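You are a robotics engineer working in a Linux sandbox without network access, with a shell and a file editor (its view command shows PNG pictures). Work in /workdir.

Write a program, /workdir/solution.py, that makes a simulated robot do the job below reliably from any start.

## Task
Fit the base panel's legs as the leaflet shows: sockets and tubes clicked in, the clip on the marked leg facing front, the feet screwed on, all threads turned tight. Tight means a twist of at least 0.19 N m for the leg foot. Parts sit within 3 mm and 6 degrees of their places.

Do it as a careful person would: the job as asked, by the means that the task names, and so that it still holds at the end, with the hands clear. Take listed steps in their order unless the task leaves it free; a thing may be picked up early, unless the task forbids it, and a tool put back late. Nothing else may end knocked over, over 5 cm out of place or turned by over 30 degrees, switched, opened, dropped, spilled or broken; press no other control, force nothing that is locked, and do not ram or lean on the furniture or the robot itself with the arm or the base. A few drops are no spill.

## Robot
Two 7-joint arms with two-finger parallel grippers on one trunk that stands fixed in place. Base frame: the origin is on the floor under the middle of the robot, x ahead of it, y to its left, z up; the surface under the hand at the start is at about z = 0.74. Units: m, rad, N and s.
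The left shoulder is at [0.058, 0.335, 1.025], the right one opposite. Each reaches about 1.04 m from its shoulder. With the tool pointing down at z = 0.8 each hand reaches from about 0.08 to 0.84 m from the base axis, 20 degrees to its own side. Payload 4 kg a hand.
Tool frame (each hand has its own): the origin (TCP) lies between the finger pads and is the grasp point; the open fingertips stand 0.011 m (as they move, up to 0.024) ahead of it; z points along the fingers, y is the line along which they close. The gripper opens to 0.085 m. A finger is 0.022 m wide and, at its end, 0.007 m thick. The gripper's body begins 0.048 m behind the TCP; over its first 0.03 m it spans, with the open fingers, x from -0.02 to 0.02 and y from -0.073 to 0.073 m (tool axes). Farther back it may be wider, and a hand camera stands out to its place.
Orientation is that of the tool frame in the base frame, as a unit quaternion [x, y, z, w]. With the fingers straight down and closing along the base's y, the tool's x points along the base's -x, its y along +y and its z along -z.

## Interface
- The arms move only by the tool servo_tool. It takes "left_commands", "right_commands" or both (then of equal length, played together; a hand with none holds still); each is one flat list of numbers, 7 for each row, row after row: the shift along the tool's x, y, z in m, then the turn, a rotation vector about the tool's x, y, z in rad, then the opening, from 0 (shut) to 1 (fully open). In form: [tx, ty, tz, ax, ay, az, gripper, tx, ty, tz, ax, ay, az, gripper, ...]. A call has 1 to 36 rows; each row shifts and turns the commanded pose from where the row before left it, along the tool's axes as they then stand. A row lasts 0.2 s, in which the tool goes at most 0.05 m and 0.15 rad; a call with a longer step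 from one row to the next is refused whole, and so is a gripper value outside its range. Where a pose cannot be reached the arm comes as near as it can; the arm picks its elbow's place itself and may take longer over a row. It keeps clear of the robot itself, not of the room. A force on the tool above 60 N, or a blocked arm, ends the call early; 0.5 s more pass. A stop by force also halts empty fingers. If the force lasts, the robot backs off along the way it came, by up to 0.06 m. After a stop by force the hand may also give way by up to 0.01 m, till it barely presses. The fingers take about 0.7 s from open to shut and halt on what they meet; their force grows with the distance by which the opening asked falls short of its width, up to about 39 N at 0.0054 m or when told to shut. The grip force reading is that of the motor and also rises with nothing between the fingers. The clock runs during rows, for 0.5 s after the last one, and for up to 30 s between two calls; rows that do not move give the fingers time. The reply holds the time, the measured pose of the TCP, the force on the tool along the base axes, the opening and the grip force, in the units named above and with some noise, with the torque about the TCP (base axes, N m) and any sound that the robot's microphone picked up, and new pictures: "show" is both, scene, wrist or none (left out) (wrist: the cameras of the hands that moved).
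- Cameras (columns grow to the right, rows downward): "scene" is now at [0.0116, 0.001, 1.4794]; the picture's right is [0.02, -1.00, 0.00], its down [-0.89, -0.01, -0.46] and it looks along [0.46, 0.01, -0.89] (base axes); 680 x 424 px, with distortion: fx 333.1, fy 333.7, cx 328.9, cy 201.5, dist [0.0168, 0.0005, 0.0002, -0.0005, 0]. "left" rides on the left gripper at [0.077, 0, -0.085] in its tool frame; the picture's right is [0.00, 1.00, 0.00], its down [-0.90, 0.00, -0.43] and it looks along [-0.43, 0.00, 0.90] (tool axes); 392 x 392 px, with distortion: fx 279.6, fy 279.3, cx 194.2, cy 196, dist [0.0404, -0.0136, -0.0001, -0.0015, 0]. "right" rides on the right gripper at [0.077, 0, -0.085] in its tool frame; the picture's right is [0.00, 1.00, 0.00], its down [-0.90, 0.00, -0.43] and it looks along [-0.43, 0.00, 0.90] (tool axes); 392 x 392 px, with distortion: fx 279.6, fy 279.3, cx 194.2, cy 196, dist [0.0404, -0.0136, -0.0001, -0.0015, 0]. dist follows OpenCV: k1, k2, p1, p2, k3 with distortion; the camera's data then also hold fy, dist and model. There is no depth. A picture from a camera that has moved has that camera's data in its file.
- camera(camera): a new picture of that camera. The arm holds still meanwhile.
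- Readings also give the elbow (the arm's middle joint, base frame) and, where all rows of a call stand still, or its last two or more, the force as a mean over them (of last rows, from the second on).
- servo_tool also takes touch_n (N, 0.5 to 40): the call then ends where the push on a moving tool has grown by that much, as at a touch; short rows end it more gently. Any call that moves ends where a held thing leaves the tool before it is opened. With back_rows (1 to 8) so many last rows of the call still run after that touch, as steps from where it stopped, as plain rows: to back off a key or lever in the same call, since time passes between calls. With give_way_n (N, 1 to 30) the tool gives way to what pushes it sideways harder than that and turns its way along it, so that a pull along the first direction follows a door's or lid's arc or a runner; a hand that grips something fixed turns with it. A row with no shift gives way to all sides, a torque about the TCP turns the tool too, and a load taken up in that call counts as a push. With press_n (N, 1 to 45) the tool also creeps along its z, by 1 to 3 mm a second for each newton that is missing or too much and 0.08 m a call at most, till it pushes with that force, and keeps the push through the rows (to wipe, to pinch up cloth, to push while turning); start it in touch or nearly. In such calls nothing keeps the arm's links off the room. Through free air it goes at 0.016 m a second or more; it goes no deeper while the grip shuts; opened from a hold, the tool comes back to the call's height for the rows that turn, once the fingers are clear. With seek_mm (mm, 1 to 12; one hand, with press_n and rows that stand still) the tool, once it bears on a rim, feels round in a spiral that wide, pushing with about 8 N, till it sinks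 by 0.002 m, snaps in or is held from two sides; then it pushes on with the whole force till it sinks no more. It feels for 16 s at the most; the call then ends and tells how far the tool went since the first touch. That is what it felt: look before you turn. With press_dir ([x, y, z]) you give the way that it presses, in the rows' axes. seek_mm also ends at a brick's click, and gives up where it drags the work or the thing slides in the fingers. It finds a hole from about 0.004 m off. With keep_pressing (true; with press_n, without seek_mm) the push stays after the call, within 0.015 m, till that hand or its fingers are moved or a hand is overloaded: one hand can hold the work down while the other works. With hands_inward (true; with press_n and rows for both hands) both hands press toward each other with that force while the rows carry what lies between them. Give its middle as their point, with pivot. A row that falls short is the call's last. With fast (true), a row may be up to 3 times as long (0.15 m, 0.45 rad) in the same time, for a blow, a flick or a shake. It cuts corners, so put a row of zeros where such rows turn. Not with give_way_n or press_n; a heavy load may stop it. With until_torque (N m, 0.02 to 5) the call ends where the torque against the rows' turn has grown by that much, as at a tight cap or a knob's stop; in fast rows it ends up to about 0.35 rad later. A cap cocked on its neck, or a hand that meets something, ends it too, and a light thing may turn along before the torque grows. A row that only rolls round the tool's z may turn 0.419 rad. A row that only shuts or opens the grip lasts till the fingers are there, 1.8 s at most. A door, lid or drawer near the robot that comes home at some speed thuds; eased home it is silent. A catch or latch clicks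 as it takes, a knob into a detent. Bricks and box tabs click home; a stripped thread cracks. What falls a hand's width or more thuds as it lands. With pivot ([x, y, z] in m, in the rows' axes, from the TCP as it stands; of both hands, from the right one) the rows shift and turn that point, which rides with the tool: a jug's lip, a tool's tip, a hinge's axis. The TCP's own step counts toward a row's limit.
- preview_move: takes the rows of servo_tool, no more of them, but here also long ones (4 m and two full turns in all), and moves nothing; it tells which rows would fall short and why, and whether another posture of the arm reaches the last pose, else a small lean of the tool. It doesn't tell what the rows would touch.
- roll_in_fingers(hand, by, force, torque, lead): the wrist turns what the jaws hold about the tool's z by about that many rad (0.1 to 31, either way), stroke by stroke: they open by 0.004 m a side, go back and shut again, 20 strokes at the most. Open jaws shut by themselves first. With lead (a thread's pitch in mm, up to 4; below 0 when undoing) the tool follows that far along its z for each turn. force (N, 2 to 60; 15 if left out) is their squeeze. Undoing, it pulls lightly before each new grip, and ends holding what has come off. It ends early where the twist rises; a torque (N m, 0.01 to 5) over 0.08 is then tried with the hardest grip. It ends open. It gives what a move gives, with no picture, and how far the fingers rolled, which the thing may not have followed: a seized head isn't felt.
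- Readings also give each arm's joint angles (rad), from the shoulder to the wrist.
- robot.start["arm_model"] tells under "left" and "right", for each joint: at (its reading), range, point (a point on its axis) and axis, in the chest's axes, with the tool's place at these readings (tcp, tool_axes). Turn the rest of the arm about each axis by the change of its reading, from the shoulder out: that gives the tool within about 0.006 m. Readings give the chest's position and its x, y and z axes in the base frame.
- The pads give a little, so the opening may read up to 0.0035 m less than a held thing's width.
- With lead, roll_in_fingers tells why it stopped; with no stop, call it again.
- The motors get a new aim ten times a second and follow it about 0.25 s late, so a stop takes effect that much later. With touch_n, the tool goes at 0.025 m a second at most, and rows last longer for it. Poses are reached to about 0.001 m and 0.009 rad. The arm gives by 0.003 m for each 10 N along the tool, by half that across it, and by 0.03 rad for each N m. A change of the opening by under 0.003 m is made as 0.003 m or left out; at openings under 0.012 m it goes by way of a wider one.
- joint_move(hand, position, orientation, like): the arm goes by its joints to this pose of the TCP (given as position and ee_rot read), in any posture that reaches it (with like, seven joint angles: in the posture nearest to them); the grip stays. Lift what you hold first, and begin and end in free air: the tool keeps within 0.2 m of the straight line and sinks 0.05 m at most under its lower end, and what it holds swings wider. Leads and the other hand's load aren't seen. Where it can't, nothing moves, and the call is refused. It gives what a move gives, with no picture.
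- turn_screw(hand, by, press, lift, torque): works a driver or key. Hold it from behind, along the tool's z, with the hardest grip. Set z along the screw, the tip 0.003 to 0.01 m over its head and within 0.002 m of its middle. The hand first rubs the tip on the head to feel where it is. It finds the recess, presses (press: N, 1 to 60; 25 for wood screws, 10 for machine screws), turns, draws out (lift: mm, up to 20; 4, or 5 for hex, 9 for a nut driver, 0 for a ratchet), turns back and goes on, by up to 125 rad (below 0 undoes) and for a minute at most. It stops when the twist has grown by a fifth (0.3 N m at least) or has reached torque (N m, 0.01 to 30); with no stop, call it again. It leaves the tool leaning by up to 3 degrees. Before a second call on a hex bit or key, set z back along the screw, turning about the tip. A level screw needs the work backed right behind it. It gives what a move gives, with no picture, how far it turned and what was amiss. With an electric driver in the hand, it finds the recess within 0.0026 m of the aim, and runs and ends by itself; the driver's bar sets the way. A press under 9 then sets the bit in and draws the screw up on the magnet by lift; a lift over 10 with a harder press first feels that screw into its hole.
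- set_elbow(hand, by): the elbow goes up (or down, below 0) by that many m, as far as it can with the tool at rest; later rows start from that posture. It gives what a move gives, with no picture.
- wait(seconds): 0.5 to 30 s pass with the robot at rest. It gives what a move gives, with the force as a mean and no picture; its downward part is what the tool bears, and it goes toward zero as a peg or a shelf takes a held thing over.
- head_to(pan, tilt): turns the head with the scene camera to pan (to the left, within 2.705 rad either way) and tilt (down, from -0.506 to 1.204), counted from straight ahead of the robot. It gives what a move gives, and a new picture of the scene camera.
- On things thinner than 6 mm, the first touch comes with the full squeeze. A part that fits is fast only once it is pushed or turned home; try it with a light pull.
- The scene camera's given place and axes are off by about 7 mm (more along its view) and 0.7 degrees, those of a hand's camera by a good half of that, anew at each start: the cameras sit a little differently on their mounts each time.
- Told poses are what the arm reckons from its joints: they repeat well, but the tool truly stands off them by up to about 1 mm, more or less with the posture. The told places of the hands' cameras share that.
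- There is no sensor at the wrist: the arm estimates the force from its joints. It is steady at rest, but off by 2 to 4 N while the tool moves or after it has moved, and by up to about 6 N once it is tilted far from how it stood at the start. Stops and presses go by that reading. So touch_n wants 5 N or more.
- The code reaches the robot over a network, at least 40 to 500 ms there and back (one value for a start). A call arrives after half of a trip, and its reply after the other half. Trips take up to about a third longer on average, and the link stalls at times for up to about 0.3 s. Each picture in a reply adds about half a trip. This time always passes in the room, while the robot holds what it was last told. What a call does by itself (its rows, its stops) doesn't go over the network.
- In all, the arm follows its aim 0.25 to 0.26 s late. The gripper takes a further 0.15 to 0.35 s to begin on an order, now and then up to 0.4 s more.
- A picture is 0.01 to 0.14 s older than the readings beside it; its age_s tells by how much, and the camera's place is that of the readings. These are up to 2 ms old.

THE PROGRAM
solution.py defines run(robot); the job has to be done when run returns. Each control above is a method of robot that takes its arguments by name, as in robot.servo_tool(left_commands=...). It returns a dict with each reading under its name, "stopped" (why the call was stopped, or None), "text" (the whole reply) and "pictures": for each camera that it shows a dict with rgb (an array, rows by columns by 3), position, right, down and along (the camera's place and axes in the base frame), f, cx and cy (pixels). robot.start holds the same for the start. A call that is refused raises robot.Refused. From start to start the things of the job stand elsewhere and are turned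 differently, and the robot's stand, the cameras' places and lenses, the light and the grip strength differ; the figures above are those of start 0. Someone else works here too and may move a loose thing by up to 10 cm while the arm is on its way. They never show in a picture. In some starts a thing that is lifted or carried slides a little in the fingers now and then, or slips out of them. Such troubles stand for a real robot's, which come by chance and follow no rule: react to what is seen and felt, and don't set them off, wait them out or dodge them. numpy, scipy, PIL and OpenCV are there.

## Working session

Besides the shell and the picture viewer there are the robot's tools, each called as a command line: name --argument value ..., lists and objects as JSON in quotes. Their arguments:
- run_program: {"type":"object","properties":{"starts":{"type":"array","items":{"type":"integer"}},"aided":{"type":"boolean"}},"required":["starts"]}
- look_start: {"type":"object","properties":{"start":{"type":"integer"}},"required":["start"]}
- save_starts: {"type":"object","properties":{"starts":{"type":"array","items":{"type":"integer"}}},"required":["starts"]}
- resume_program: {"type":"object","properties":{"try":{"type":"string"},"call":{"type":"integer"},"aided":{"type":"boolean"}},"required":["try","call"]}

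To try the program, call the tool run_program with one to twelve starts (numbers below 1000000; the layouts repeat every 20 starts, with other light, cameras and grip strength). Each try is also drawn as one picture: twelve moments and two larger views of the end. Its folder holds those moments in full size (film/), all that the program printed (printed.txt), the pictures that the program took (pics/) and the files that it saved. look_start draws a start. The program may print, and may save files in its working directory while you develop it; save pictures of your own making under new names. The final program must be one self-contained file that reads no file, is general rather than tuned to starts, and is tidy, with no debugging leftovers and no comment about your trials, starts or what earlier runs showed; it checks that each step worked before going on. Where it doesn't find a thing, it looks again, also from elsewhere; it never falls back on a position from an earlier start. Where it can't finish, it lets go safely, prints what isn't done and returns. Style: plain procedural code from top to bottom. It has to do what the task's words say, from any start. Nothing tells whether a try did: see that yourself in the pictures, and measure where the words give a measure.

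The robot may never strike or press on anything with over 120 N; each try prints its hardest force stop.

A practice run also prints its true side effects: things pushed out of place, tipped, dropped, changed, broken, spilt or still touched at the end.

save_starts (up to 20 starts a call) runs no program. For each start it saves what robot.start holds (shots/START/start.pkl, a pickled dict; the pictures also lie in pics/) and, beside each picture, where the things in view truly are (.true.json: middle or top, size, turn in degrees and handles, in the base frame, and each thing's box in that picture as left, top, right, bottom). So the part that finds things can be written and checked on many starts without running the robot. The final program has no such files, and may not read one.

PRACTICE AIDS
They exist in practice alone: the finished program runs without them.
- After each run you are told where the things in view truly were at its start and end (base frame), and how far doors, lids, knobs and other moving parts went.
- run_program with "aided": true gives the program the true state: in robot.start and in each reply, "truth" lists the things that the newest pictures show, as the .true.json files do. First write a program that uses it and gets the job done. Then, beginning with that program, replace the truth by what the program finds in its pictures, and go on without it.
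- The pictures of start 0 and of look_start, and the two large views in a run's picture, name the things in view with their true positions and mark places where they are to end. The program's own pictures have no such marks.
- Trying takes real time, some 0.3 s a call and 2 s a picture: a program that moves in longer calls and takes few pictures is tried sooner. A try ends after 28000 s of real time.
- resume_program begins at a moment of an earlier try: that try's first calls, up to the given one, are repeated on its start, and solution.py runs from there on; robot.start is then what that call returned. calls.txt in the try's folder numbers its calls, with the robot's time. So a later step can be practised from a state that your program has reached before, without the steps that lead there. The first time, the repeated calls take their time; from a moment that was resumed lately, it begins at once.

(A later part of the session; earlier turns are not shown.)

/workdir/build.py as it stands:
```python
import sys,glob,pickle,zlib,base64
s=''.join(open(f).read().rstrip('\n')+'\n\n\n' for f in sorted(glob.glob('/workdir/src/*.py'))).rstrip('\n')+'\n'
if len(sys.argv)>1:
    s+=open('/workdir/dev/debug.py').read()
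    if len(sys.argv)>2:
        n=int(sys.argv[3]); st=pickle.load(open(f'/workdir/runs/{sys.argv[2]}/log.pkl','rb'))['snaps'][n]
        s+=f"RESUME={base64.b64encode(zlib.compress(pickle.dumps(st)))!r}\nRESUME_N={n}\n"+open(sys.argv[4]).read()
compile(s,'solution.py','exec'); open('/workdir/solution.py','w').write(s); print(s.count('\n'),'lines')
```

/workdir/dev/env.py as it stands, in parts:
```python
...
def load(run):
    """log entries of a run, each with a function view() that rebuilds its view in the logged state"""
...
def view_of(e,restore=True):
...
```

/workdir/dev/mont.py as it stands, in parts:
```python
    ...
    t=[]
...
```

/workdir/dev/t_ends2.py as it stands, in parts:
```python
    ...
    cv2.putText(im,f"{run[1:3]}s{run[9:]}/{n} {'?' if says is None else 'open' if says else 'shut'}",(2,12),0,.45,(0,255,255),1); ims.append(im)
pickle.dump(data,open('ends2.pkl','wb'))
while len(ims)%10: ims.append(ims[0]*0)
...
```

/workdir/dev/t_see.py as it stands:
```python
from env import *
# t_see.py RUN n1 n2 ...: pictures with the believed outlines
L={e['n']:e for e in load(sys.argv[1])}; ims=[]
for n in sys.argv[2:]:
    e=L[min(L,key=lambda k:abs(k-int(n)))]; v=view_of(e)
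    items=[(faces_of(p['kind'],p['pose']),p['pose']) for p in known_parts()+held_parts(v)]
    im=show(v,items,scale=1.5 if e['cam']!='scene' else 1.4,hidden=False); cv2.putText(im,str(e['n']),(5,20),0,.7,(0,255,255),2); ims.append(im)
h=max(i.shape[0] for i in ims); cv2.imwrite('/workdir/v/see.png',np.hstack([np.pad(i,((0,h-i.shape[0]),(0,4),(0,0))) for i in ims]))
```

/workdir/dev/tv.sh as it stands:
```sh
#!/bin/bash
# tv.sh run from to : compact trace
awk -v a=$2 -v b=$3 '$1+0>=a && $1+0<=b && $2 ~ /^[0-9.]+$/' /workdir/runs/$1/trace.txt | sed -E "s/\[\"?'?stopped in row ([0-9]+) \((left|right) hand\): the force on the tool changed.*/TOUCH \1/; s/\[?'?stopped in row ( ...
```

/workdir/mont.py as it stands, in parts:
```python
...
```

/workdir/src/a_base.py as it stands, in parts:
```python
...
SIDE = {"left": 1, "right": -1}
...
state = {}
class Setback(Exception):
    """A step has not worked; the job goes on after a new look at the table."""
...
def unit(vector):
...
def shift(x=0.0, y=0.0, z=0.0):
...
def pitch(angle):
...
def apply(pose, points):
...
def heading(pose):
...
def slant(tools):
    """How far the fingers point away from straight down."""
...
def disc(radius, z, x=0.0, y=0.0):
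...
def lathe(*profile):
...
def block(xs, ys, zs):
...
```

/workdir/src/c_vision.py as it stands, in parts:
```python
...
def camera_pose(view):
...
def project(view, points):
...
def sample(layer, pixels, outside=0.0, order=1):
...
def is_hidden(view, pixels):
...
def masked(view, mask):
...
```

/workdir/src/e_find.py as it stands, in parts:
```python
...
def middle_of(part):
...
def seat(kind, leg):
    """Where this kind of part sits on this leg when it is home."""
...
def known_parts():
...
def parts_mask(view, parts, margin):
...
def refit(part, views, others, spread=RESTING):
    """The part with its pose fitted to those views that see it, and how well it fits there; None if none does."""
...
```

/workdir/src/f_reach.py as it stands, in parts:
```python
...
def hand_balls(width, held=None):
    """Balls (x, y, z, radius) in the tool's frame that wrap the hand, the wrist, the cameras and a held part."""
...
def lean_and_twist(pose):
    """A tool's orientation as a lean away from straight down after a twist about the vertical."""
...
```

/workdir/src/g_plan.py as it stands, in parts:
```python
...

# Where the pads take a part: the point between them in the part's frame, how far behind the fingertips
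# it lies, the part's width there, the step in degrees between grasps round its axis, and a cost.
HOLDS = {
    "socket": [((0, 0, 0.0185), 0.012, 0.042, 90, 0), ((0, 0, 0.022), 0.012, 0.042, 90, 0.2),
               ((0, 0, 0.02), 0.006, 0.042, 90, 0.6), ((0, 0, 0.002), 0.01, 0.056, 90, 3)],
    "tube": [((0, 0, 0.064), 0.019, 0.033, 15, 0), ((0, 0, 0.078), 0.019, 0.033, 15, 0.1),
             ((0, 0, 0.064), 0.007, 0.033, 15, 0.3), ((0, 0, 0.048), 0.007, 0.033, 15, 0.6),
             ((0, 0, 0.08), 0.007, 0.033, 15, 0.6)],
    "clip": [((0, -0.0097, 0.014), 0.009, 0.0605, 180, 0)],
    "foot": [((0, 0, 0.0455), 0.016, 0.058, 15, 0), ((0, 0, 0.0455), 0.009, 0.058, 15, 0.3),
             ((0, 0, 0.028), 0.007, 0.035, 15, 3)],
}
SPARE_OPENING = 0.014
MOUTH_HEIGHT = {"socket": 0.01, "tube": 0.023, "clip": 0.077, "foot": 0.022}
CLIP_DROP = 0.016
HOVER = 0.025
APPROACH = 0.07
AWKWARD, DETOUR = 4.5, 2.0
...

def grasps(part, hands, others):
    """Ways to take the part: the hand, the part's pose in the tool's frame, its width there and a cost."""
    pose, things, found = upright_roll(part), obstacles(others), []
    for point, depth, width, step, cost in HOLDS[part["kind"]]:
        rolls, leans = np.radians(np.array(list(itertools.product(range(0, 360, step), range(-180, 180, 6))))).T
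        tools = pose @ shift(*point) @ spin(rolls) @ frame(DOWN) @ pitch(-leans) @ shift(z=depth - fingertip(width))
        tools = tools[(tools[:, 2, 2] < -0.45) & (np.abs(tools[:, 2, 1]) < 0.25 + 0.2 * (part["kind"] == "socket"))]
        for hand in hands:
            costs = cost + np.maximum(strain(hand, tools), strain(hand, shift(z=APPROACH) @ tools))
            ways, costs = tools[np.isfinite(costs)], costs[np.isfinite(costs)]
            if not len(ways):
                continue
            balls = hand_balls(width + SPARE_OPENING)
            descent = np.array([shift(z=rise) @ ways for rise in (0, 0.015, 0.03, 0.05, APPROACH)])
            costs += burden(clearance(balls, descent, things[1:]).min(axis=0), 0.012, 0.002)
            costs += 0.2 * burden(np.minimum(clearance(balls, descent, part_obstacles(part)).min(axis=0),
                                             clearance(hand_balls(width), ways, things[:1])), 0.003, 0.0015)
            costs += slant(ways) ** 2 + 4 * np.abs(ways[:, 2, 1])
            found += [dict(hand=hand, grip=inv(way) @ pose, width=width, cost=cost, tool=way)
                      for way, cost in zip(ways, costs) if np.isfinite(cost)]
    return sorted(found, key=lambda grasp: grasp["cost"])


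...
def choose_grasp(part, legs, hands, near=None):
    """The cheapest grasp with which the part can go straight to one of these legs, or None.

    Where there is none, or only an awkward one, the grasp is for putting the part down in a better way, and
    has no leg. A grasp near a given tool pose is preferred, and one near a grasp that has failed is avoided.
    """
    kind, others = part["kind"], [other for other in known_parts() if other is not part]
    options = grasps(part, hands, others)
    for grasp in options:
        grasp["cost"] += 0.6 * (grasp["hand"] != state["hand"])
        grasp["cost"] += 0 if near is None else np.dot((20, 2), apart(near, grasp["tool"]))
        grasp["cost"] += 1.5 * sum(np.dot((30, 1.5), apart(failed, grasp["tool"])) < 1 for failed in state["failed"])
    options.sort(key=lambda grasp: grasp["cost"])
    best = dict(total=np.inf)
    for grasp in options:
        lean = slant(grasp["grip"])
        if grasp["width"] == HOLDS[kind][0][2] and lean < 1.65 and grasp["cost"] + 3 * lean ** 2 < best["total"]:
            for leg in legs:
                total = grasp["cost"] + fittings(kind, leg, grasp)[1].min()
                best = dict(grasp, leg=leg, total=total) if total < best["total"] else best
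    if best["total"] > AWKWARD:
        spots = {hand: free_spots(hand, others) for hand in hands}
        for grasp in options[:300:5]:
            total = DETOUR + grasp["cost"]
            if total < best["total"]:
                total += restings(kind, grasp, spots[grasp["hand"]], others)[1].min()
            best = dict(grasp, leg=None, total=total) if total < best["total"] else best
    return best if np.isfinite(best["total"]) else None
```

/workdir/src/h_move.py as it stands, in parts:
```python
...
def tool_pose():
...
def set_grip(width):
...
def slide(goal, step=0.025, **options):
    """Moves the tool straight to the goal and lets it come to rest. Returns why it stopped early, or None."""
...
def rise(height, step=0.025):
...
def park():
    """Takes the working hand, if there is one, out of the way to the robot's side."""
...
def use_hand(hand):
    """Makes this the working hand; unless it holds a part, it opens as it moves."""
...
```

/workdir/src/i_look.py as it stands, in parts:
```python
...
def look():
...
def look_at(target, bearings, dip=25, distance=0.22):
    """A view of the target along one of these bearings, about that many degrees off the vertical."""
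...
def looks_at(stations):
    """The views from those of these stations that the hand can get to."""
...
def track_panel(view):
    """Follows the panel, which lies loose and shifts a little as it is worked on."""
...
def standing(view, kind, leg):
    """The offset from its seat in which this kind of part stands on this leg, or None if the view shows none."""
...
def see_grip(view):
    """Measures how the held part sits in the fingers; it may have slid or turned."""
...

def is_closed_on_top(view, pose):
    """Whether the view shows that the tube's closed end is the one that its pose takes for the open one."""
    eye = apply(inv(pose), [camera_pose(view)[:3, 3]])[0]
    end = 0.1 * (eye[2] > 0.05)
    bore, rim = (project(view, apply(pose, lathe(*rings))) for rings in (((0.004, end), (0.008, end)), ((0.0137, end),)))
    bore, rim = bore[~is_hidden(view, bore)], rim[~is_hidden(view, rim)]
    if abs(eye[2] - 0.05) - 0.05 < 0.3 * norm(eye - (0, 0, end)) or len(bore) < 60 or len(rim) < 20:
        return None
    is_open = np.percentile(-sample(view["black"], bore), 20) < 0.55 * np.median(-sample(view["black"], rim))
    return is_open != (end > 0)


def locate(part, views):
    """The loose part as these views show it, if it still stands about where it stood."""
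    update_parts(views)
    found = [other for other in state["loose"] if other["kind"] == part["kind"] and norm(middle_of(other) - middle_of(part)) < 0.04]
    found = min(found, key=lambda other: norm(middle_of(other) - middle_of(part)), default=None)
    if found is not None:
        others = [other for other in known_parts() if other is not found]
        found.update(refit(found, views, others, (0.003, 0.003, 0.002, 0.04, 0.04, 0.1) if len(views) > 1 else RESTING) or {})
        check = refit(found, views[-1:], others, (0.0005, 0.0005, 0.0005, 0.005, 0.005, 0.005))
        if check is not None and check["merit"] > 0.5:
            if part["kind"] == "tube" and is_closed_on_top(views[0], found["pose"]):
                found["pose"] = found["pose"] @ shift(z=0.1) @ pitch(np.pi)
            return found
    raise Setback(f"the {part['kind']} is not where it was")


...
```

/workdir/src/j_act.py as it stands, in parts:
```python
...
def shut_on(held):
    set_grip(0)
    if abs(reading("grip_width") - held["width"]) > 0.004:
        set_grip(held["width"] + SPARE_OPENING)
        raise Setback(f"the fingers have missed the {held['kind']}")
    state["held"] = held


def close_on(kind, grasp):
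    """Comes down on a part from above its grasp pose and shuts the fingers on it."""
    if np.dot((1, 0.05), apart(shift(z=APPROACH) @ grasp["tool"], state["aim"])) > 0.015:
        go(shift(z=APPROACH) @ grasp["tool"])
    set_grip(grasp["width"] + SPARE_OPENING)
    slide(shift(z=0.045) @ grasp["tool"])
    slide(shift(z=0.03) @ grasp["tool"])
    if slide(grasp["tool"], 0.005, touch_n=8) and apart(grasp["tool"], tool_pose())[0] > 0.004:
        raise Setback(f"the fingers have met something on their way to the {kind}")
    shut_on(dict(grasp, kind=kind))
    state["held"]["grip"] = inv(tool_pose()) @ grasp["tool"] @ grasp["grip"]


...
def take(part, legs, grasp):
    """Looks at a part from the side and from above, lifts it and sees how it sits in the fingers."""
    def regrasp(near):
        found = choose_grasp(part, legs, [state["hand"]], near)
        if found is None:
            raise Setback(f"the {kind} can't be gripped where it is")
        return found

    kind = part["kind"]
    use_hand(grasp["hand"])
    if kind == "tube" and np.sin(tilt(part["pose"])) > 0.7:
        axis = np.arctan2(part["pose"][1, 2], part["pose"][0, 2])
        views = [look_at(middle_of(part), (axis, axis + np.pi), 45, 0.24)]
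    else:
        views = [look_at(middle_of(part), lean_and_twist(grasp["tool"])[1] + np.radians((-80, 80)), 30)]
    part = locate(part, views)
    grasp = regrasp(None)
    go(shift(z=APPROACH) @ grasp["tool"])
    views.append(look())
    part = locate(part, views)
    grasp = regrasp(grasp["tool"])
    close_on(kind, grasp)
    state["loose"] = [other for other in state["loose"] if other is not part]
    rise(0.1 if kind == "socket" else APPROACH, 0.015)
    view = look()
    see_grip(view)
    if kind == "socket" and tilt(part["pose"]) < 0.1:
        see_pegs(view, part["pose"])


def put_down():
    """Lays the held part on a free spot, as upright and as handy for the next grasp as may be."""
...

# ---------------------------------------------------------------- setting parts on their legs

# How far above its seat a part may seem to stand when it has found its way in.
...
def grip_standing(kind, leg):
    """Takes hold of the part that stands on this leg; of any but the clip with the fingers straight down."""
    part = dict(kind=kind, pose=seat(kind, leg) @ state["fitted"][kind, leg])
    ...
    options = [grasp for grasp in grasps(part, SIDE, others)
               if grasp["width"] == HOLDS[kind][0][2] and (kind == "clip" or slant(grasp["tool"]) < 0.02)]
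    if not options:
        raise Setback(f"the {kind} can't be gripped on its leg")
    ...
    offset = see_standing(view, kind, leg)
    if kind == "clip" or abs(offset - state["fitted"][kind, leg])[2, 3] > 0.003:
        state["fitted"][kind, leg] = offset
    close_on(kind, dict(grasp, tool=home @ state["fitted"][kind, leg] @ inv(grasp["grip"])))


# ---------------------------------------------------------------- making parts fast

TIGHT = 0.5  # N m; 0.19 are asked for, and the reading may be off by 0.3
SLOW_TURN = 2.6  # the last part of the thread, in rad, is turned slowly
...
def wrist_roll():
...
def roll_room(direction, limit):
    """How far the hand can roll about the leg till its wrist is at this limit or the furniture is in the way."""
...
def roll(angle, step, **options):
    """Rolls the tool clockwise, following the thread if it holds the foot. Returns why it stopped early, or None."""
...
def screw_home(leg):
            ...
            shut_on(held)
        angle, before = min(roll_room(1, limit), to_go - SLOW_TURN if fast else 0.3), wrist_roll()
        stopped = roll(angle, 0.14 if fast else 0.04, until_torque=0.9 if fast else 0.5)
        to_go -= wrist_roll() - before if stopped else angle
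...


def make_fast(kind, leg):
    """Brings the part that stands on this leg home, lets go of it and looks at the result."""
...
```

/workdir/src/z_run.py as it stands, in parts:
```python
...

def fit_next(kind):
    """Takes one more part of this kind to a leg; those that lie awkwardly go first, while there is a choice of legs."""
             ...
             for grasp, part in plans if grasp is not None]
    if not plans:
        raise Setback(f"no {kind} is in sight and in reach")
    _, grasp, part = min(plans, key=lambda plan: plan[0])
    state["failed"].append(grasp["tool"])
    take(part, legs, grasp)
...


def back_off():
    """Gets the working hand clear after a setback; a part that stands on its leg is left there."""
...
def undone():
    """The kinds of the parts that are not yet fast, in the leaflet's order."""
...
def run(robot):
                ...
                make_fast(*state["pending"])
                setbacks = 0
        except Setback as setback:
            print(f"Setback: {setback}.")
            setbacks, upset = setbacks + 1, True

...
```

View /workdir/v/see.png

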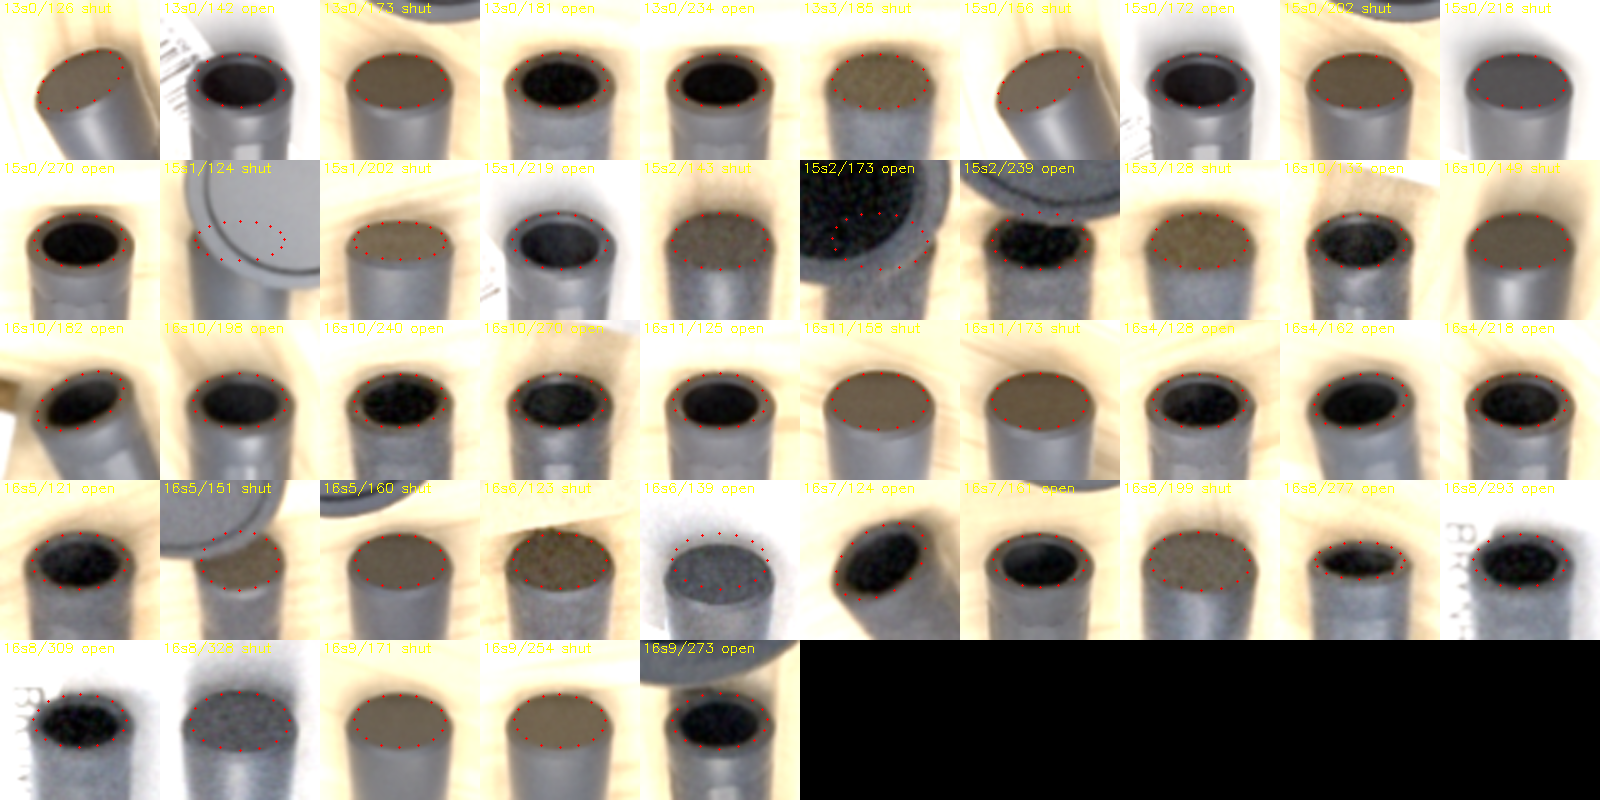

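```bash
cd /workdir/dev; export OPENBLAS_NUM_THREADS=1; cat > t_ends3.py <<'EOF'
from env import *
import pickle
cache={}
def stats(view,pose,others):
    eye = apply(inv(pose), [camera_pose(view)[:3, 3]])[0]
    end = 0.1 * (eye[2] > 0.05)
    dist=norm(eye-(0,0,end))
    front=[o for o in others if norm(middle_of(o)-camera_pose(view)[:3,3])<dist+0.02]
    view=masked(view,parts_mask(view,front,1))
    bore, rim = (project(view, apply(pose, lathe(*rings))) for rings in (((0.003, end), (0.007, end)), ((0.0137, end),)))
    bore, rim = bore[~is_hidden(view, bore)], rim[~is_hidden(view, rim)]
    c=(abs(eye[2] - 0.05) - 0.05)/dist
    if c<0.25 or len(bore)<60 or len(rim)<20: return None
    b,r=-sample(view['black'],bore),-sample(view['black'],rim)
    return end,c,np.percentile(b,25),np.percentile(r,30),np.median(r)
rows=[]
for d in pickle.load(open('ends2.pkl','rb')):
    L=cache.get(d['run']) or load(d['run']); cache[d['run']]=L
    e=L[d['i']]; v=view_of(e); state.setdefault('failed',[])
    c=apply(d['pose'],[(0,0,.05)])[0]
    others=[o for o in known_parts() if norm(middle_of(o)-c)>0.025]
    s=stats(v,d['pose'],others); out=[s]
    e2=L[d['i']+1]
    if e2['stack'][-2:]==['take','look']:
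        v2=view_of(e2,False)
        p=refit(dict(kind='tube',pose=d['pose']),[v,v2],others,(0.003, 0.003, 0.002, 0.04, 0.04, 0.1))
        out=[stats(v,p['pose'],others),stats(v2,p['pose'],others)]
    rows.append((d,out))
for d,out in sorted(rows,key=lambda r:(r[1][0][2]/r[1][0][3] if r[1][0] else 9)):
    print(d['run'][1:3]+'s'+d['run'][9:],d['n'],'L' if d['lying'] else 'S',*['-' if s is None else f"|e{s[0]*10:.0f} c{s[1]:.1f} b{s[2]:.2f} r{s[3]:.2f} q{s[2]/s[3]:.2f}".replace('0.','.') for s in out])
EOF
python t_ends3.py
```

```text
16s8 230 S |e1 c.8 b.00 r.32 q.01 |e1 c.8 b.01 r.15 q.05
13s3 120 S |e1 c.8 b.00 r.28 q.02 |e1 c.9 b.01 r.29 q.03
16s7 140 S |e1 c.9 b.01 r.26 q.02 |e1 c.9 b.02 r.34 q.05
16s10 215 S |e1 c.8 b.01 r.29 q.02 |e1 c.9 b.01 r.34 q.03
13s3 164 S |e1 c.9 b.01 r.26 q.02 |e1 c.9 b.02 r.34 q.05
16s7 201 S |e1 c.8 b.01 r.41 q.03 |e1 c.9 b.01 r.29 q.03
15s2 189 S |e1 c.8 b.01 r.26 q.03 |e1 c.8 b.01 r.19 q.04
15s2 255 S |e1 c.8 b.01 r.30 q.03 |e1 c.8 b.02 r.30 q.05
15s3 202 S |e1 c.8 b.01 r.40 q.03 |e1 c.9 b.03 r.25 q.11
15s0 249 S |e1 c.8 b.01 r.34 q.03 |e1 c.9 b.00 r.14 q.03
13s3 141 S |e1 c.8 b.01 r.36 q.03 |e1 c.9 b.01 r.25 q.04
15s0 270 L |e1 c.5 b.01 r.17 q.03 |e1 c.4 b.01 r.12 q.06
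16s7 177 S |e1 c.8 b.01 r.28 q.03 |e1 c.9 b.01 r.25 q.02
15s2 210 S |e1 c.8 b.01 r.29 q.03 |e1 c.8 b.01 r.26 q.03
16s7 230 S |e1 c.8 b.01 r.32 q.03 |e1 c.8 b.01 r.32 q.04
13s0 181 L |e1 c.5 b.01 r.18 q.03 |e1 c.6 b.00 r.12 q.04
16s8 309 L |e1 c.5 b.00 r.12 q.04 -
16s10 240 L |e0 c.6 b.01 r.18 q.04 |e0 c.7 b.00 r.14 q.03
16s4 162 L |e1 c.6 b.01 r.17 q.04 -
13s0 234 L |e1 c.6 b.01 r.15 q.04 |e1 c.7 b.00 r.13 q.03
16s10 182 L |e1 c.5 b.01 r.18 q.04 -
15s3 180 S |e1 c.9 b.01 r.25 q.04 |e1 c.9 b.01 r.27 q.05
16s9 289 S |e1 c.8 b.01 r.28 q.04 |e1 c.8 b.00 r.17 q.03
16s5 216 S |e1 c.8 b.01 r.35 q.04 |e1 c.8 b.02 r.34 q.05
16s11 125 L |e0 c.6 b.01 r.21 q.04 |e0 c.6 b.01 r.18 q.07
16s7 161 L |e1 c.6 b.01 r.16 q.04 |e1 c.5 b.01 r.17 q.07
16s5 194 S |e1 c.8 b.01 r.28 q.04 |e1 c.8 b.01 r.27 q.03
15s2 239 L |e1 c.6 b.00 r.11 q.04 |e1 c.4 b.01 r.14 q.06
13s0 213 S |e1 c.8 b.02 r.36 q.05 |e1 c.9 b.01 r.24 q.02
13s3 208 S |e1 c.8 b.02 r.47 q.05 |e1 c.9 b.01 r.42 q.02
16s9 201 S |e1 c.8 b.01 r.30 q.05 |e1 c.9 b.01 r.30 q.04
16s7 124 L |e1 c.6 b.01 r.16 q.05 -
15s3 158 S |e1 c.8 b.02 r.33 q.05 |e1 c.9 b.02 r.25 q.08
16s8 255 S |e1 c.8 b.01 r.27 q.05 |e1 c.9 b.01 r.24 q.02
16s5 121 L |e1 c.6 b.01 r.16 q.05 |e1 c.6 b.01 r.14 q.07
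15s0 286 S |e1 c.8 b.01 r.26 q.05 |e1 c.9 b.01 r.31 q.05
16s8 293 L |e1 c.6 b.01 r.16 q.06 -
15s1 156 S |e1 c.8 b.02 r.30 q.06 |e1 c.8 b.01 r.28 q.03
16s11 207 S |e1 c.8 b.02 r.40 q.06 |e1 c.7 b.01 r.16 q.06
16s4 192 S |e1 c.8 b.02 r.42 q.06 |e1 c.8 b.01 r.14 q.06
16s4 128 L |e1 c.6 b.01 r.16 q.06 |e1 c.6 b.01 r.13 q.06
16s9 273 L |e1 c.6 b.01 r.13 q.06 -
16s11 231 S |e1 c.6 b.02 r.38 q.06 |e1 c.7 b.01 r.16 q.07
16s8 277 L |e1 c.4 b.01 r.21 q.07 -
15s1 181 S |e1 c.8 b.02 r.29 q.07 |e1 c.9 b.02 r.29 q.07
16s9 223 S |e1 c.7 b.02 r.26 q.07 |e1 c.7 b.01 r.18 q.05
16s4 218 L |e1 c.6 b.01 r.16 q.09 |e1 c.7 b.01 r.15 q.04
16s10 198 L |e1 c.6 b.02 r.18 q.12 -
16s10 270 L |e0 c.6 b.02 r.13 q.17 -
15s0 172 L |e1 c.6 b.03 r.14 q.19 |e1 c.5 b.03 r.12 q.26
13s0 142 L |e1 c.6 b.03 r.14 q.21 |e1 c.8 b.01 r.12 q.08
16s10 133 L |e0 c.6 b.03 r.14 q.23 |e0 c.6 b.02 r.12 q.14
15s1 219 L |e1 c.6 b.04 r.17 q.25 -
16s6 139 L |e0 c.6 b.12 r.15 q.82 |e0 c.7 b.11 r.12 q.93
16s5 151 L |e1 c.7 b.16 r.18 q.90 -
15s2 143 L |e1 c.6 b.15 r.17 q.90 |e0 c.6 b.01 r.06 q.13
16s6 123 L |e1 c.6 b.14 r.15 q.92 |e1 c.4 b.18 r.18 q1.00
15s3 128 L |e1 c.6 b.18 r.19 q.93 -
16s10 149 L |e1 c.6 b.15 r.16 q.93 |e0 c.7 b.02 r.17 q.14
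13s3 185 L |e1 c.6 b.19 r.20 q.94 -
16s5 160 L |e0 c.6 b.16 r.17 q.96 |e1 c.6 b.00 r.14 q.02
15s1 202 L |e0 c.4 b.21 r.22 q.96 |e1 c.6 b.01 r.17 q.08
16s9 171 L |e0 c.6 b.19 r.19 q.97 -
15s0 202 L |e0 c.6 b.16 r.16 q.98 -
16s8 328 L |e0 c.6 b.14 r.15 q.98 -
16s11 173 L |e1 c.6 b.16 r.17 q.98
15s0 156 L |e1 c.5 b.20 r.21 q.99 -
13s0 173 L |e0 c.6 b.16 r.16 q.99 -
16s11 158 L |e1 c.6 b.18 r.18 q.99 -
16s8 199 L |e1 c.6 b.18 r.18 q1.00 -
16s9 254 L |e0 c.5 b.20 r.20 q1.00 |e0 c.4 b.22 r.21 q1.02
13s0 126 L |e1 c.5 b.20 r.19 q1.01 -
15s0 218 L |e0 c.6 b.14 r.14 q1.03 |e1 c.8 b.01 r.15 q.04
15s1 124 L - -
15s2 173 L - -
```

```bash
cd /workdir; dev/tv.sh 016_start11 150 330 150 | grep -v "^[0-9 .]* \(lower\|click_home\|close_on\|off\|panel\|seat\|see_grip\|hover\|standing\|make_fast\|set_in\)" | head -50; cd dev; OPENBLAS_NUM_THREADS=1 python -c "
from env import *
L=load('016_start11'); print([(e['n'],e['cam']) for e in L[-22:]])"
```

```text
 150 325.8 grip slant 0 lean 0 w 0.0327 f 37.5 [0.1292 -0.6214 0.5143]
 156 337.6 ===== tube loose tttcffff cpu 20
 156 337.6 take right [0.4859 -0.3202 0.7559] tilt 89 leg 1 cost 4.0
 158 345.1 locate 1 merit 0.82 err [-0.2 -0.8 -0.7] tilt 90.5/90 n 8
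 160 348.5 locate 2 merit 0.81 err [-1.6 -1.5 -2.5] tilt 88.8/90 n 8
 166 359.5 !! close_on the fingers have missed the tube
 166 359.5 !! take the fingers have missed the tube
 166 359.5 !! fit_next the fingers have missed the tube
 166 359.5 back_off
 167 361.1 survey
 168 365.3 go calls 1 q [-0.929 0.695 -1.761 1.593 0.682 1.674 1.11] model [0.51 -0.21 1.43 1.63]
 170 369.5 ===== tube loose tttcffff cpu 24
 170 369.5 take right [0.4597 -0.3887 0.7566] tilt 90 leg 1 cost 3.9
 173 380.3 locate 1 merit 0.96 err [-0.5 -0.2 0.3] tilt 89.8/90 n 8
 173 380.3 !! take the tube cant be gripped where it is
 173 380.3 !! fit_next the tube cant be gripped where it is
 173 380.3 back_off
 174 382.6 survey
 205 448.7 ===== tube loose tttcffff cpu 29
 205 448.7 take right [0.4545 0.2626 0.7901] tilt 0 leg 2 cost 0.2
 207 458.7 locate 1 merit 0.93 err [1.2 -0.8 0.7] tilt 0.1/0 n 8
 210 469.3 locate 2 merit 0.94 err [0.7 -0.5 0.5] tilt 0.2/0 n 8
 215 478.9 grip slant 12 lean 12 w 0.0327 f 37.4 [-0.4731 0.1986 -0.1809]
 229 510.7 ===== tube loose ttcffff cpu 34
 229 510.7 take right [0.5176 0.2508 0.7905] tilt 0 leg 2 cost 0.2
 231 517.3 locate 1 merit 0.97 err [0.9 -1.4 0.7] tilt 0.1/0 n 7
 234 528.1 locate 2 merit 0.96 err [0.4 -1.1 0.5] tilt 0.2/0 n 7
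 239 537.7 grip slant 18 lean 18 w 0.0327 f 36.7 [0.4315 -0.453 0.6342]
 245 553.3 go calls 1 q [0.424 0.368 0.166 2.164 -0.538 0.798 -0.853] model [0.36 0.08 0.69 -1.37]
 249 560.5 grip_standing
 256 573.4 grip slant 0 lean 0 w 0.0327 f 37.0 [-0.1699 0.2475 -0.1857]
 261 582.5 ===== tube loose tcffff cpu 39
 261 582.5 !! fit_next no tube is in sight and in reach
 261 582.5 back_off
 262 584.9 survey
 265 596.3 ===== tube loose tcffff cpu 40
 265 596.3 !! fit_next no tube is in sight and in reach
 265 596.3 back_off
 265 596.3 survey
 294 656.7 ===== tube loose tcffff cpu 43
 294 656.7 !! fit_next no tube is in sight and in reach
 294 656.7 back_off
 295 659.1 survey
 298 665.2 ===== tube loose tcffff cpu 44
 298 665.2 !! fit_next no tube is in sight and in reach
 298 665.2 back_off
 298 665.2 survey
 299 665.2 ===== tube loose tcffff cpu 45
 299 665.2 !! fit_next no tube is in sight and in reach
 299 665.2 back_off
[(284, 'right'), (286, 'right'), (288, 'right'), (290, 'right'), (292, 'right'), (294, 'right'), (298, 'scene'), (299, 'scene'), (300, 'scene'), (303, 'left'), (305, 'left'), (307, 'left'), (309, 'left'), (311, 'left'), (313, 'left'), (318, 'right'), (320, 'right'), (322, 'right'), (324, 'right'), (326, 'right'), (328, 'right'), (332, 'scene')]
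```

```bash
cd /workdir/dev; export OPENBLAS_NUM_THREADS=1; python t_see.py 016_start11 173 298
```

```text
(no output)
```

View /workdir/v/see.png

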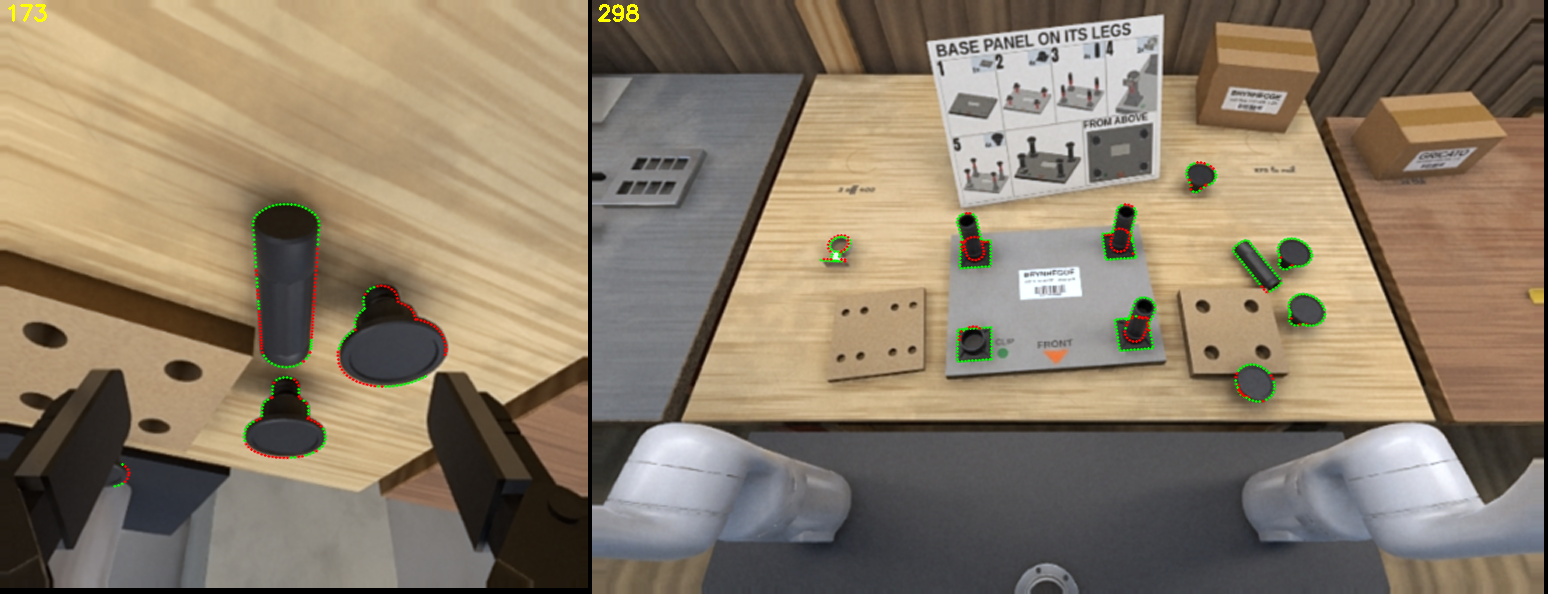

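```bash
cd /workdir; rm -rf src_bak1; cp -r src src_bak1; python - <<'EOF'
import re
def sub(f,a,b,n=1):
    s=open('src/'+f).read(); assert s.count(a)>=1,(f,a); assert n==0 or s.count(a)==n,(f,a,s.count(a)); open('src/'+f,'w').write(s.replace(a,b))
s=open('src/g_plan.py').read()
i,j=s.index('# Where the pads take'),s.index('MOUTH_HEIGHT =')
s=s[:i]+'''# Where the pads take a part: the point between them in the part's frame, how far behind the fingertips
# it lies, the part's width there, the turns of the grasp round its axis in degrees, and a cost.
# A makeshift hold serves to move the part, but not to fit it.
MAKESHIFT = 3
ANY_TURN, SQUARE_TURNS = range(0, 360, 15), range(0, 360, 90)
HOLDS = {
    "socket": [((0, 0, 0.0185), 0.012, 0.042, SQUARE_TURNS, 0), ((0, 0, 0.022), 0.012, 0.042, SQUARE_TURNS, 0.2),
               ((0, 0, 0.02), 0.006, 0.042, SQUARE_TURNS, 0.6), ((0, 0, 0.002), 0.01, 0.056, SQUARE_TURNS, MAKESHIFT)],
    "tube": [((0, 0, 0.064), 0.019, 0.033, ANY_TURN, 0), ((0, 0, 0.078), 0.019, 0.033, ANY_TURN, 0.1),
             ((0, 0, 0.064), 0.007, 0.033, ANY_TURN, 0.3), ((0, 0, 0.048), 0.007, 0.033, ANY_TURN, 0.6),
             ((0, 0, 0.08), 0.007, 0.033, ANY_TURN, 0.6), ((0, 0, 0.022), 0.007, 0.032, ANY_TURN, MAKESHIFT)],
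    "clip": [((0, -0.0097, 0.014), 0.009, 0.0605, (0, 180), 0), ((0, -0.038, 0.014), 0.009, 0.044, (90, 270), MAKESHIFT)],
    "foot": [((0, 0, 0.0455), 0.016, 0.058, ANY_TURN, 0), ((0, 0, 0.0455), 0.009, 0.058, ANY_TURN, 0.3),
             ((0, 0, 0.028), 0.007, 0.035, ANY_TURN, MAKESHIFT)],
}
SPARE_OPENING = 0.014
'''+s[j:]
open('src/g_plan.py','w').write(s)
sub('g_plan.py','''def grasps(part, hands, others):
    """Ways to take the part: the hand, the part's pose in the tool's frame, its width there and a cost."""''','''def grasps(part, hands, others, spare=SPARE_OPENING):
    """Ways to take the part: the hand, the part's pose in the tool's frame, its width there and a cost.

    Where there is no room for the fingers, they come less widely opened.
    """''')
sub('g_plan.py','''    for point, depth, width, step, cost in HOLDS[part["kind"]]:
        rolls, leans = np.radians(np.array(list(itertools.product(range(0, 360, step), range(-180, 180, 6))))).T''','''    for point, depth, width, turns, cost in HOLDS[part["kind"]]:
        rolls, leans, _ = np.radians(block(turns, range(-180, 180, 6), (0,))).T''')
sub('g_plan.py','''            balls = hand_balls(width + SPARE_OPENING)
            descent = np.array([shift(z=rise)''','''            balls = hand_balls(width + spare)
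            descent = np.array([shift(z=rise)''')
sub('g_plan.py','''            found += [dict(hand=hand, grip=inv(way) @ pose, width=width, cost=cost, tool=way)
                      for way, cost in zip(ways, costs) if np.isfinite(cost)]
''','''            found += [dict(hand=hand, tool=way, grip=inv(way) @ pose, width=width, spare=spare, cost=total,
                           fits=cost < MAKESHIFT) for way, total in zip(ways, costs) if np.isfinite(total)]
    if not found and spare == SPARE_OPENING:
        return grasps(part, hands, others, spare / 2)
''')
sub('g_plan.py','''if grasp["width"] == HOLDS[kind][0][2] and lean''','''if grasp["fits"] and lean''')

s=open('src/i_look.py').read()
i,j=s.index('def is_closed_on_top'),s.index('def locate')
s=s[:i]+'''def way_round(view, part):
    """1 if the view shows the tube's open end where its pose has it, -1 if it is the other way round, else 0."""
    eye = camera_pose(view)[:3, 3]
    end = 0.1 * (apply(inv(part["pose"]), [eye])[0, 2] > 0.05)
    sight = eye - apply(part["pose"], [(0, 0, end)])[0]
    in_front = [other for other in known_parts() if norm(middle_of(other) - eye) < norm(sight) + 0.02
                and norm(middle_of(other) - middle_of(part)) > 0.02]
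    view = masked(view, parts_mask(view, in_front, 1))
    bore, rim = (project(view, apply(part["pose"], points)) for points in (lathe((0.003, end), (0.007, end)), disc(0.0137, end)))
    bore, rim = (-sample(view["black"], pixels[~is_hidden(view, pixels)]) for pixels in (bore, rim))
    if np.sign(end - 0.05) * unit(sight) @ part["pose"][:3, 2] < 0.3 or len(bore) < 60 or len(rim) < 20:
        return 0
    return 1 if (np.percentile(bore, 25) < 0.55 * np.percentile(rim, 30)) == (end > 0) else -1


def reversed_tube(part):
    return part["pose"] @ shift(z=0.1) @ pitch(np.pi)


'''+s[j:]
open('src/i_look.py','w').write(s)
sub('i_look.py','''            if part["kind"] == "tube" and is_closed_on_top(views[0], found["pose"]):
                found["pose"] = found["pose"] @ shift(z=0.1) @ pitch(np.pi)
''','''            if part["kind"] == "tube" and sum(way_round(view, found) for view in views) < 0:
                found["pose"] = reversed_tube(found)
''')

sub('j_act.py','''    set_grip(grasp["width"] + SPARE_OPENING)
    slide(shift(z=0.045)''','''    set_grip(grasp["width"] + grasp["spare"])
    slide(shift(z=0.045)''')
sub('j_act.py','''        set_grip(held["width"] + SPARE_OPENING)
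        raise''','''        set_grip(held["width"] + held["spare"])
        raise''')
sub('j_act.py','''    part = locate(part, views)
    grasp = regrasp(None)
''','''    part = locate(part, views)
    if kind == "tube" and not way_round(views[0], part):
        views += looks_at([(middle_of(part), lean_and_twist(state["aim"])[1] + np.pi, 45, 0.24)])
        part = locate(part, views)
    grasp = regrasp(None)
''')
sub('j_act.py','''               if grasp["width"] == HOLDS[kind][0][2] and (kind == "clip" or slant(grasp["tool"]) < 0.02)]''','''               if kind == "clip" or (grasp["fits"] and slant(grasp["tool"]) < 0.02)]''')
sub('j_act.py','''    if kind == "clip" or abs(offset - state["fitted"][kind, leg])[2, 3] > 0.003:
        state["fitted"][kind, leg] = offset
''','''    if kind == "clip" or abs(offset - state["fitted"][kind, leg])[2, 3] > 0.003:
        state["fitted"][kind, leg] = offset
    if kind == "tube" and way_round(view, dict(part, pose=home @ offset)) < 0:
        del state["fitted"][kind, leg]
        state["pending"] = None
        lay_aside(dict(part, pose=reversed_tube(part)))
        raise Setback("the tube stood upside down in its socket")
''')
sub('j_act.py','''# ---------------------------------------------------------------- setting parts on their legs
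''','''def lay_aside(part):
    """Lifts a part that has just been seen and puts it down elsewhere."""
    grasp = choose_grasp(part, [], list(SIDE))
    if grasp is None:
        raise Setback(f"the {part['kind']} can't be laid aside")
    use_hand(grasp["hand"])
    close_on(part["kind"], grasp)
    rise(APPROACH, 0.015)
    see_grip(look())
    put_down()


# ---------------------------------------------------------------- setting parts on their legs
''')
sub('j_act.py','''        angle, before = min(roll_room(1, limit), to_go - SLOW_TURN if fast else 0.3), wrist_roll()
        stopped = roll(angle, 0.14 if fast else 0.04, until_torque=0.9 if fast else 0.5)''','''        angle, before = min(roll_room(1, limit), to_go - SLOW_TURN if fast else 0.5), wrist_roll()
        stopped = roll(angle, 0.14 if fast else 0.015, until_torque=0.9 if fast else 0.45)''')
s=open('src/j_act.py').read()
s=s.rstrip('\n')+'''


def check_clip():
    """Looks whether the clip, which sits loosely on its leg, still faces the front after the work on the feet."""
    leg = state["marked"]
    plate = apply(seat("clip", leg), [(0, -0.03, 0.02)])[0]
    use_hand("left" if plate[1] > 0 else "right")
    for bearings in ((90, 0, 180), (0, 180)):
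        view = look_at(plate, heading(state["panel"]) + np.radians(bearings), 35)
        track_panel(view)
        offset = standing(view, "clip", leg)
        if offset is not None:
            if abs(heading(offset)) > 0.07:
                state["fitted"]["clip", leg], state["pending"] = offset, ("clip", leg)
            return
'''
open('src/j_act.py','w').write(s)
sub('z_run.py','''    if not plans:
        raise Setback(f"no {kind} is in sight and in reach")
''','''    if not plans:
        make_room(kind)
        return
''')
sub('z_run.py','''def fit_next(kind):''','''def make_room(kind):
    """Moves a loose part aside that lies close to one of this kind, so that the fingers get at that."""
    pairs = [(norm(middle_of(other) - middle_of(part)), other) for part in state["loose"] if part["kind"] == kind
             for other in state["loose"] if other is not part]
    for distance, part in sorted(pairs, key=lambda pair: pair[0]):
        grasp = choose_grasp(part, [], list(SIDE)) if distance < 0.12 else None
        if grasp is not None:
            take(part, [], grasp)
            put_down()
            return
    raise Setback(f"no {kind} is in sight and in reach")


def fit_next(kind):''')
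sub('z_run.py','''                setbacks = 0
''','''                setbacks = 0
            if not undone():
                check_clip()
''')
EOF
cat > dev/r_clip.py <<'EOF'
def resumed():
    state['fitted']={k:np.eye(4) for k in state['fitted']}
    state['aim']=tool_pose()
    make_fast(*state['pending'])
    check_clip()
    for _ in range(3):
        if state['pending']:
            try: make_fast(*state['pending']); check_clip()
            except Setback as e: back_off()
    park()
EOF
cat > dev/r_clip.py <<'EOF'
def resumed():
    state['held']['spare']=SPARE_OPENING
    make_fast(*state['pending'])
    check_clip()
    for _ in range(3):
        if state['pending']:
            try: make_fast(*state['pending']); check_clip()
            except Setback as e: back_off()
    park()
EOF
python build.py d 016_start9 557 dev/r_clip.py
```

```text
1950 lines
```

resume_program --try "016_start9" --call 557 --aided true

```text
start 9: the program ran to its end; ended at 1495 s after 61 calls; force stops 0; side effects: none; picture: runs/018_start9/film.png
truly, at the start (base frame, m): unit base panel middle [0.365, 0.027, 0.749], turned -95.0 degrees; leg clip middle [0.361, 0.462, 0.751], turned -117.0 degrees; leg socket middle [0.261, 0.374, 0.761], turned -97.0 degrees; leg tube middle [0.51, 0.282, 0.756], turned -161.0 degrees; leg foot middle [0.498, -0.399, 0.764], turned 116.0 degrees; leg socket middle [0.25, 0.29, 0.761], turned -97.0 degrees; leg tube middle [0.485, -0.224, 0.79], turned -124.0 degrees; leg foot middle [0.377, -0.426, 0.764], turned 110.0 degrees; leg socket middle [0.345, 0.364, 0.761], turned -97.0 degrees; leg tube middle [0.467, 0.359, 0.756], turned -10.0 degrees; leg foot middle [0.374, -0.226, 0.767], turned -90.0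 degrees; leg socket middle [0.334, 0.279, 0.761], turned -97.0 degrees; leg tube middle [0.52, -0.285, 0.79], turned -105.0 degrees; leg foot middle [0.656, -0.255, 0.764], turned -29.0 degrees; leaflet middle [0.734, 0.074, 0.873], turned -87.0 degrees; foot board middle [0.332, -0.268, 0.752], turned -90.0 degrees
truly, at the end (base frame, m): unit base panel middle [0.346, 0.019, 0.749], turned -102.0 degrees; leg clip middle [0.277, 0.172, 0.797], turned -103.0 degrees; leg socket middle [0.462, 0.132, 0.767], turned -102.0 degrees; leg tube middle [0.462, 0.132, 0.813], turned 33.0 degrees; leg foot middle [0.287, 0.17, 0.865], turned 25.0 degrees; leg socket middle [0.287, 0.17, 0.767], turned -102.0 degrees; leg tube middle [0.405, -0.132, 0.813], turned 160.0 degrees; leg foot middle [0.405, -0.132, 0.865], turned 4.0 degrees; leg socket middle [0.405, -0.132, 0.767], turned -102.0 degrees; leg tube middle [0.287, 0.17, 0.813], turned 103.0 degrees; leg foot middle [0.229, -0.093, 0.865], turned 18.0 degrees; leg socket middle [0.229, -0.093, 0.767], turned -102.0 degrees; leg tube middle [0.229, -0.093, 0.813], turned -6.0 degrees; leg foot middle [0.462, 0.132, 0.865], turned 78.0 degrees; socket board middle [0.298, 0.327, 0.746], turned -97.0 degrees
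fitted 13 t 1495.0 calls 618
```

```bash
cd /workdir; dev/tv.sh 018_start9 577 620 190
```

```text
 577 1366.0 shut_on/set_grip p [0.2304 -0.094 0.8938] F [-1.1 -1.3 1.1] M [0.26 -0.06 0.11] w 0.0576 j7 1.655
 578 1371.2 roll {ut: 0.9} p [0.2302 -0.0955 0.8919] F [-1.4 -1. 3.3] M [-0.36 -0.82 0.24] w 0.0576 j7 -0.833
 579 1378.7 roll {ut: 0.45} p [0.2299 -0.0954 0.8916] F [-3. -1.4 2.4] M [-0.64 -0.75 0.12] w 0.0576 j7 -1.192
 580 1386.3 roll {ut: 0.45} p [0.2296 -0.0953 0.8913] F [-1.5 -0.6 1.1] M [-0.83 -0.28 0.14] w 0.0576 j7 -1.538
 581 1387.7 let_go/set_grip p [0.2297 -0.0943 0.8912] F [-3. 0.8 0.8] M [-0.1 -0.48 0.08] w 0.0728 j7 -1.529
 581 1387.7 off let_go/set_grip 1 [0.2 -1. 0.1] [0.026 0.003 0.004] q0 [0.024 0.478 -1.222 2.194 0.599 0.876 -1.538] q [-0.009 0.471 -1.237 2.21 0.597 0.843 -1.529] model [0.35 -0.37 0.78 -1
 582 1391.2 roll p [0.2303 -0.094 0.891] F [-0.1 0.3 0.9] M [0.05 -0.01 0.12] w 0.0728 j7 1.176
 583 1393.1 shut_on/set_grip p [0.2304 -0.0944 0.8913] F [-0.1 0.2 1.5] M [0.01 0. 0.12] w 0.0576 j7 1.176
 584 1400.7 roll {ut: 0.45} p [0.2306 -0.0946 0.891] F [0.3 1. 0.6] M [-0.14 -0.26 0.21] w 0.0576 j7 0.754
 585 1409.0 roll {ut: 0.45} p [0.2307 -0.0947 0.8907] F [-0.8 -0.8 0.5] M [0.28 -0.38 0.17] w 0.0576 j7 0.323
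 586 1418.1 roll {ut: 0.45} p [0.23 -0.0942 0.8906] F [-3.3 -1.1 -0.2] M [0.47 -0.84 0.53] w 0.0576 j7 -0.089
 587 1420.8 roll {ut: 0.45} p [0.2293 -0.0937 0.8902] F [-1. -1. -0.2] M [0.24 -0.17 0.3] w 0.0576 j7 -0.18 TORQUE 10
 588 1422.5 feels_tight p [0.2292 -0.0936 0.8901] F [-0.6 -1.4 2.5] M [0.21 -0.12 0.43] w 0.0576 j7 -0.182
 589 1423.5 feels_tight p [0.229 -0.0936 0.8901] F [0.2 -1.7 3.] M [0.21 -0.07 0.97] w 0.0576 j7 -0.183
 589 1423.5 off feels_tight 1 [0.1 -0.2 -0.] [-0.003 -0.001 -0.021] q0 [-0.042 0.899 -1.681 2.22 0.984 1.244 -0.182] q [-0.04 0.897 -1.681 2.222 0.984 1.243 -0.183] model [0.34 -0.39 0.74 0.
 589 1423.5 feels_tight True idle 0.18 M 0.97 {(foot, 3): np.float64(0.0)}
 590 1424.8 off let_go/set_grip 1 [-0.2 -0. 0.9] [0.008 0.001 0.027] q0 [-0.04 0.897 -1.681 2.222 0.984 1.243 -0.183] q [-0.045 0.899 -1.674 2.218 0.979 1.237 -0.199] model [0.34 -0.39 0.74 
 592 1426.6 panel d [-0.8 0.7] -0.2 err [-0.2 0.3] -0.4
 592 1426.6 standing foot 3 right z 0.6 yaw 0.0 true z 0.865 yaw 120.0
 593 1430.7 go calls 1 q [-0.887 0.801 -1.883 1.599 0.773 1.766 0.997] model [0.51 -0.21 1.43 1.63]
 596 1442.2 go calls 1 q [-1.299 -0.401 -1.864 2.143 -0.284 0.958 1.384] model [0.36 0.42 1. 0.41]
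 597 1442.2 panel d [-0.6 0.1] 0.1 err [-0.8 0.5] -0.4
 597 1442.2 standing clip 2 left z -2.4 yaw 10.1 true z 0.797 yaw 10.0
 597 1442.2 make_fast
 597 1442.2 grip_standing
 602 1458.2 panel d [0.9 -0.2] -0.1 err [0. 0.3] -0.4
 602 1458.2 seat 2 [0.7 0.1] [0.2879 0.1706 0.7863]
 602 1458.2 standing clip 2 right z -0.2 yaw 10.0 true z 0.797 yaw 10.0
 606 1464.8 close_on/slide {touch_n: 8} p [0.2457 0.1725 0.8124] F [-1.4 -1.7 1.2] M [0.43 -0.12 0.44] w 0.0584 j7 0.935
 607 1466.8 grip slant 18 lean 18 w 0.044 f 50.2 [-0.3169 0.2936 0.4252]
 608 1468.6 make_fast/slide {touch_n: 7} p [0.2469 0.1791 0.8128] F [-1.7 -0.3 2.] M [0.31 -0.17 0.2] w 0.044 j7 0.84
 611 1471.9 panel d [-0.6 -0.] -0.1 err [-0.6 0.3] -0.5
 611 1471.9 standing clip 2 right z 0.5 yaw -0.2 true z 0.797 yaw -1.0
 615 1487.6 go calls 1 q [-1.288 -0.396 -1.861 2.149 -0.276 0.953 1.377] model [0.36 0.42 1. 0.41]
 616 1487.6 panel d [-0.4 -0.] 0.1 err [-1. 0.2] -0.4
 616 1487.6 standing clip 2 left z -0.6 yaw -0.2 true z 0.797 yaw -1.0
 618 1495.0 end [(clip, 2), (foot, 0), (foot, 1), (foot, 2), (foot, 3), (socket, 0), (socket, 1), (socket, 2), (socket, 3), (tube, 0), (tube, 1), (tube, 2), (tube, 3)] cpu 2
```

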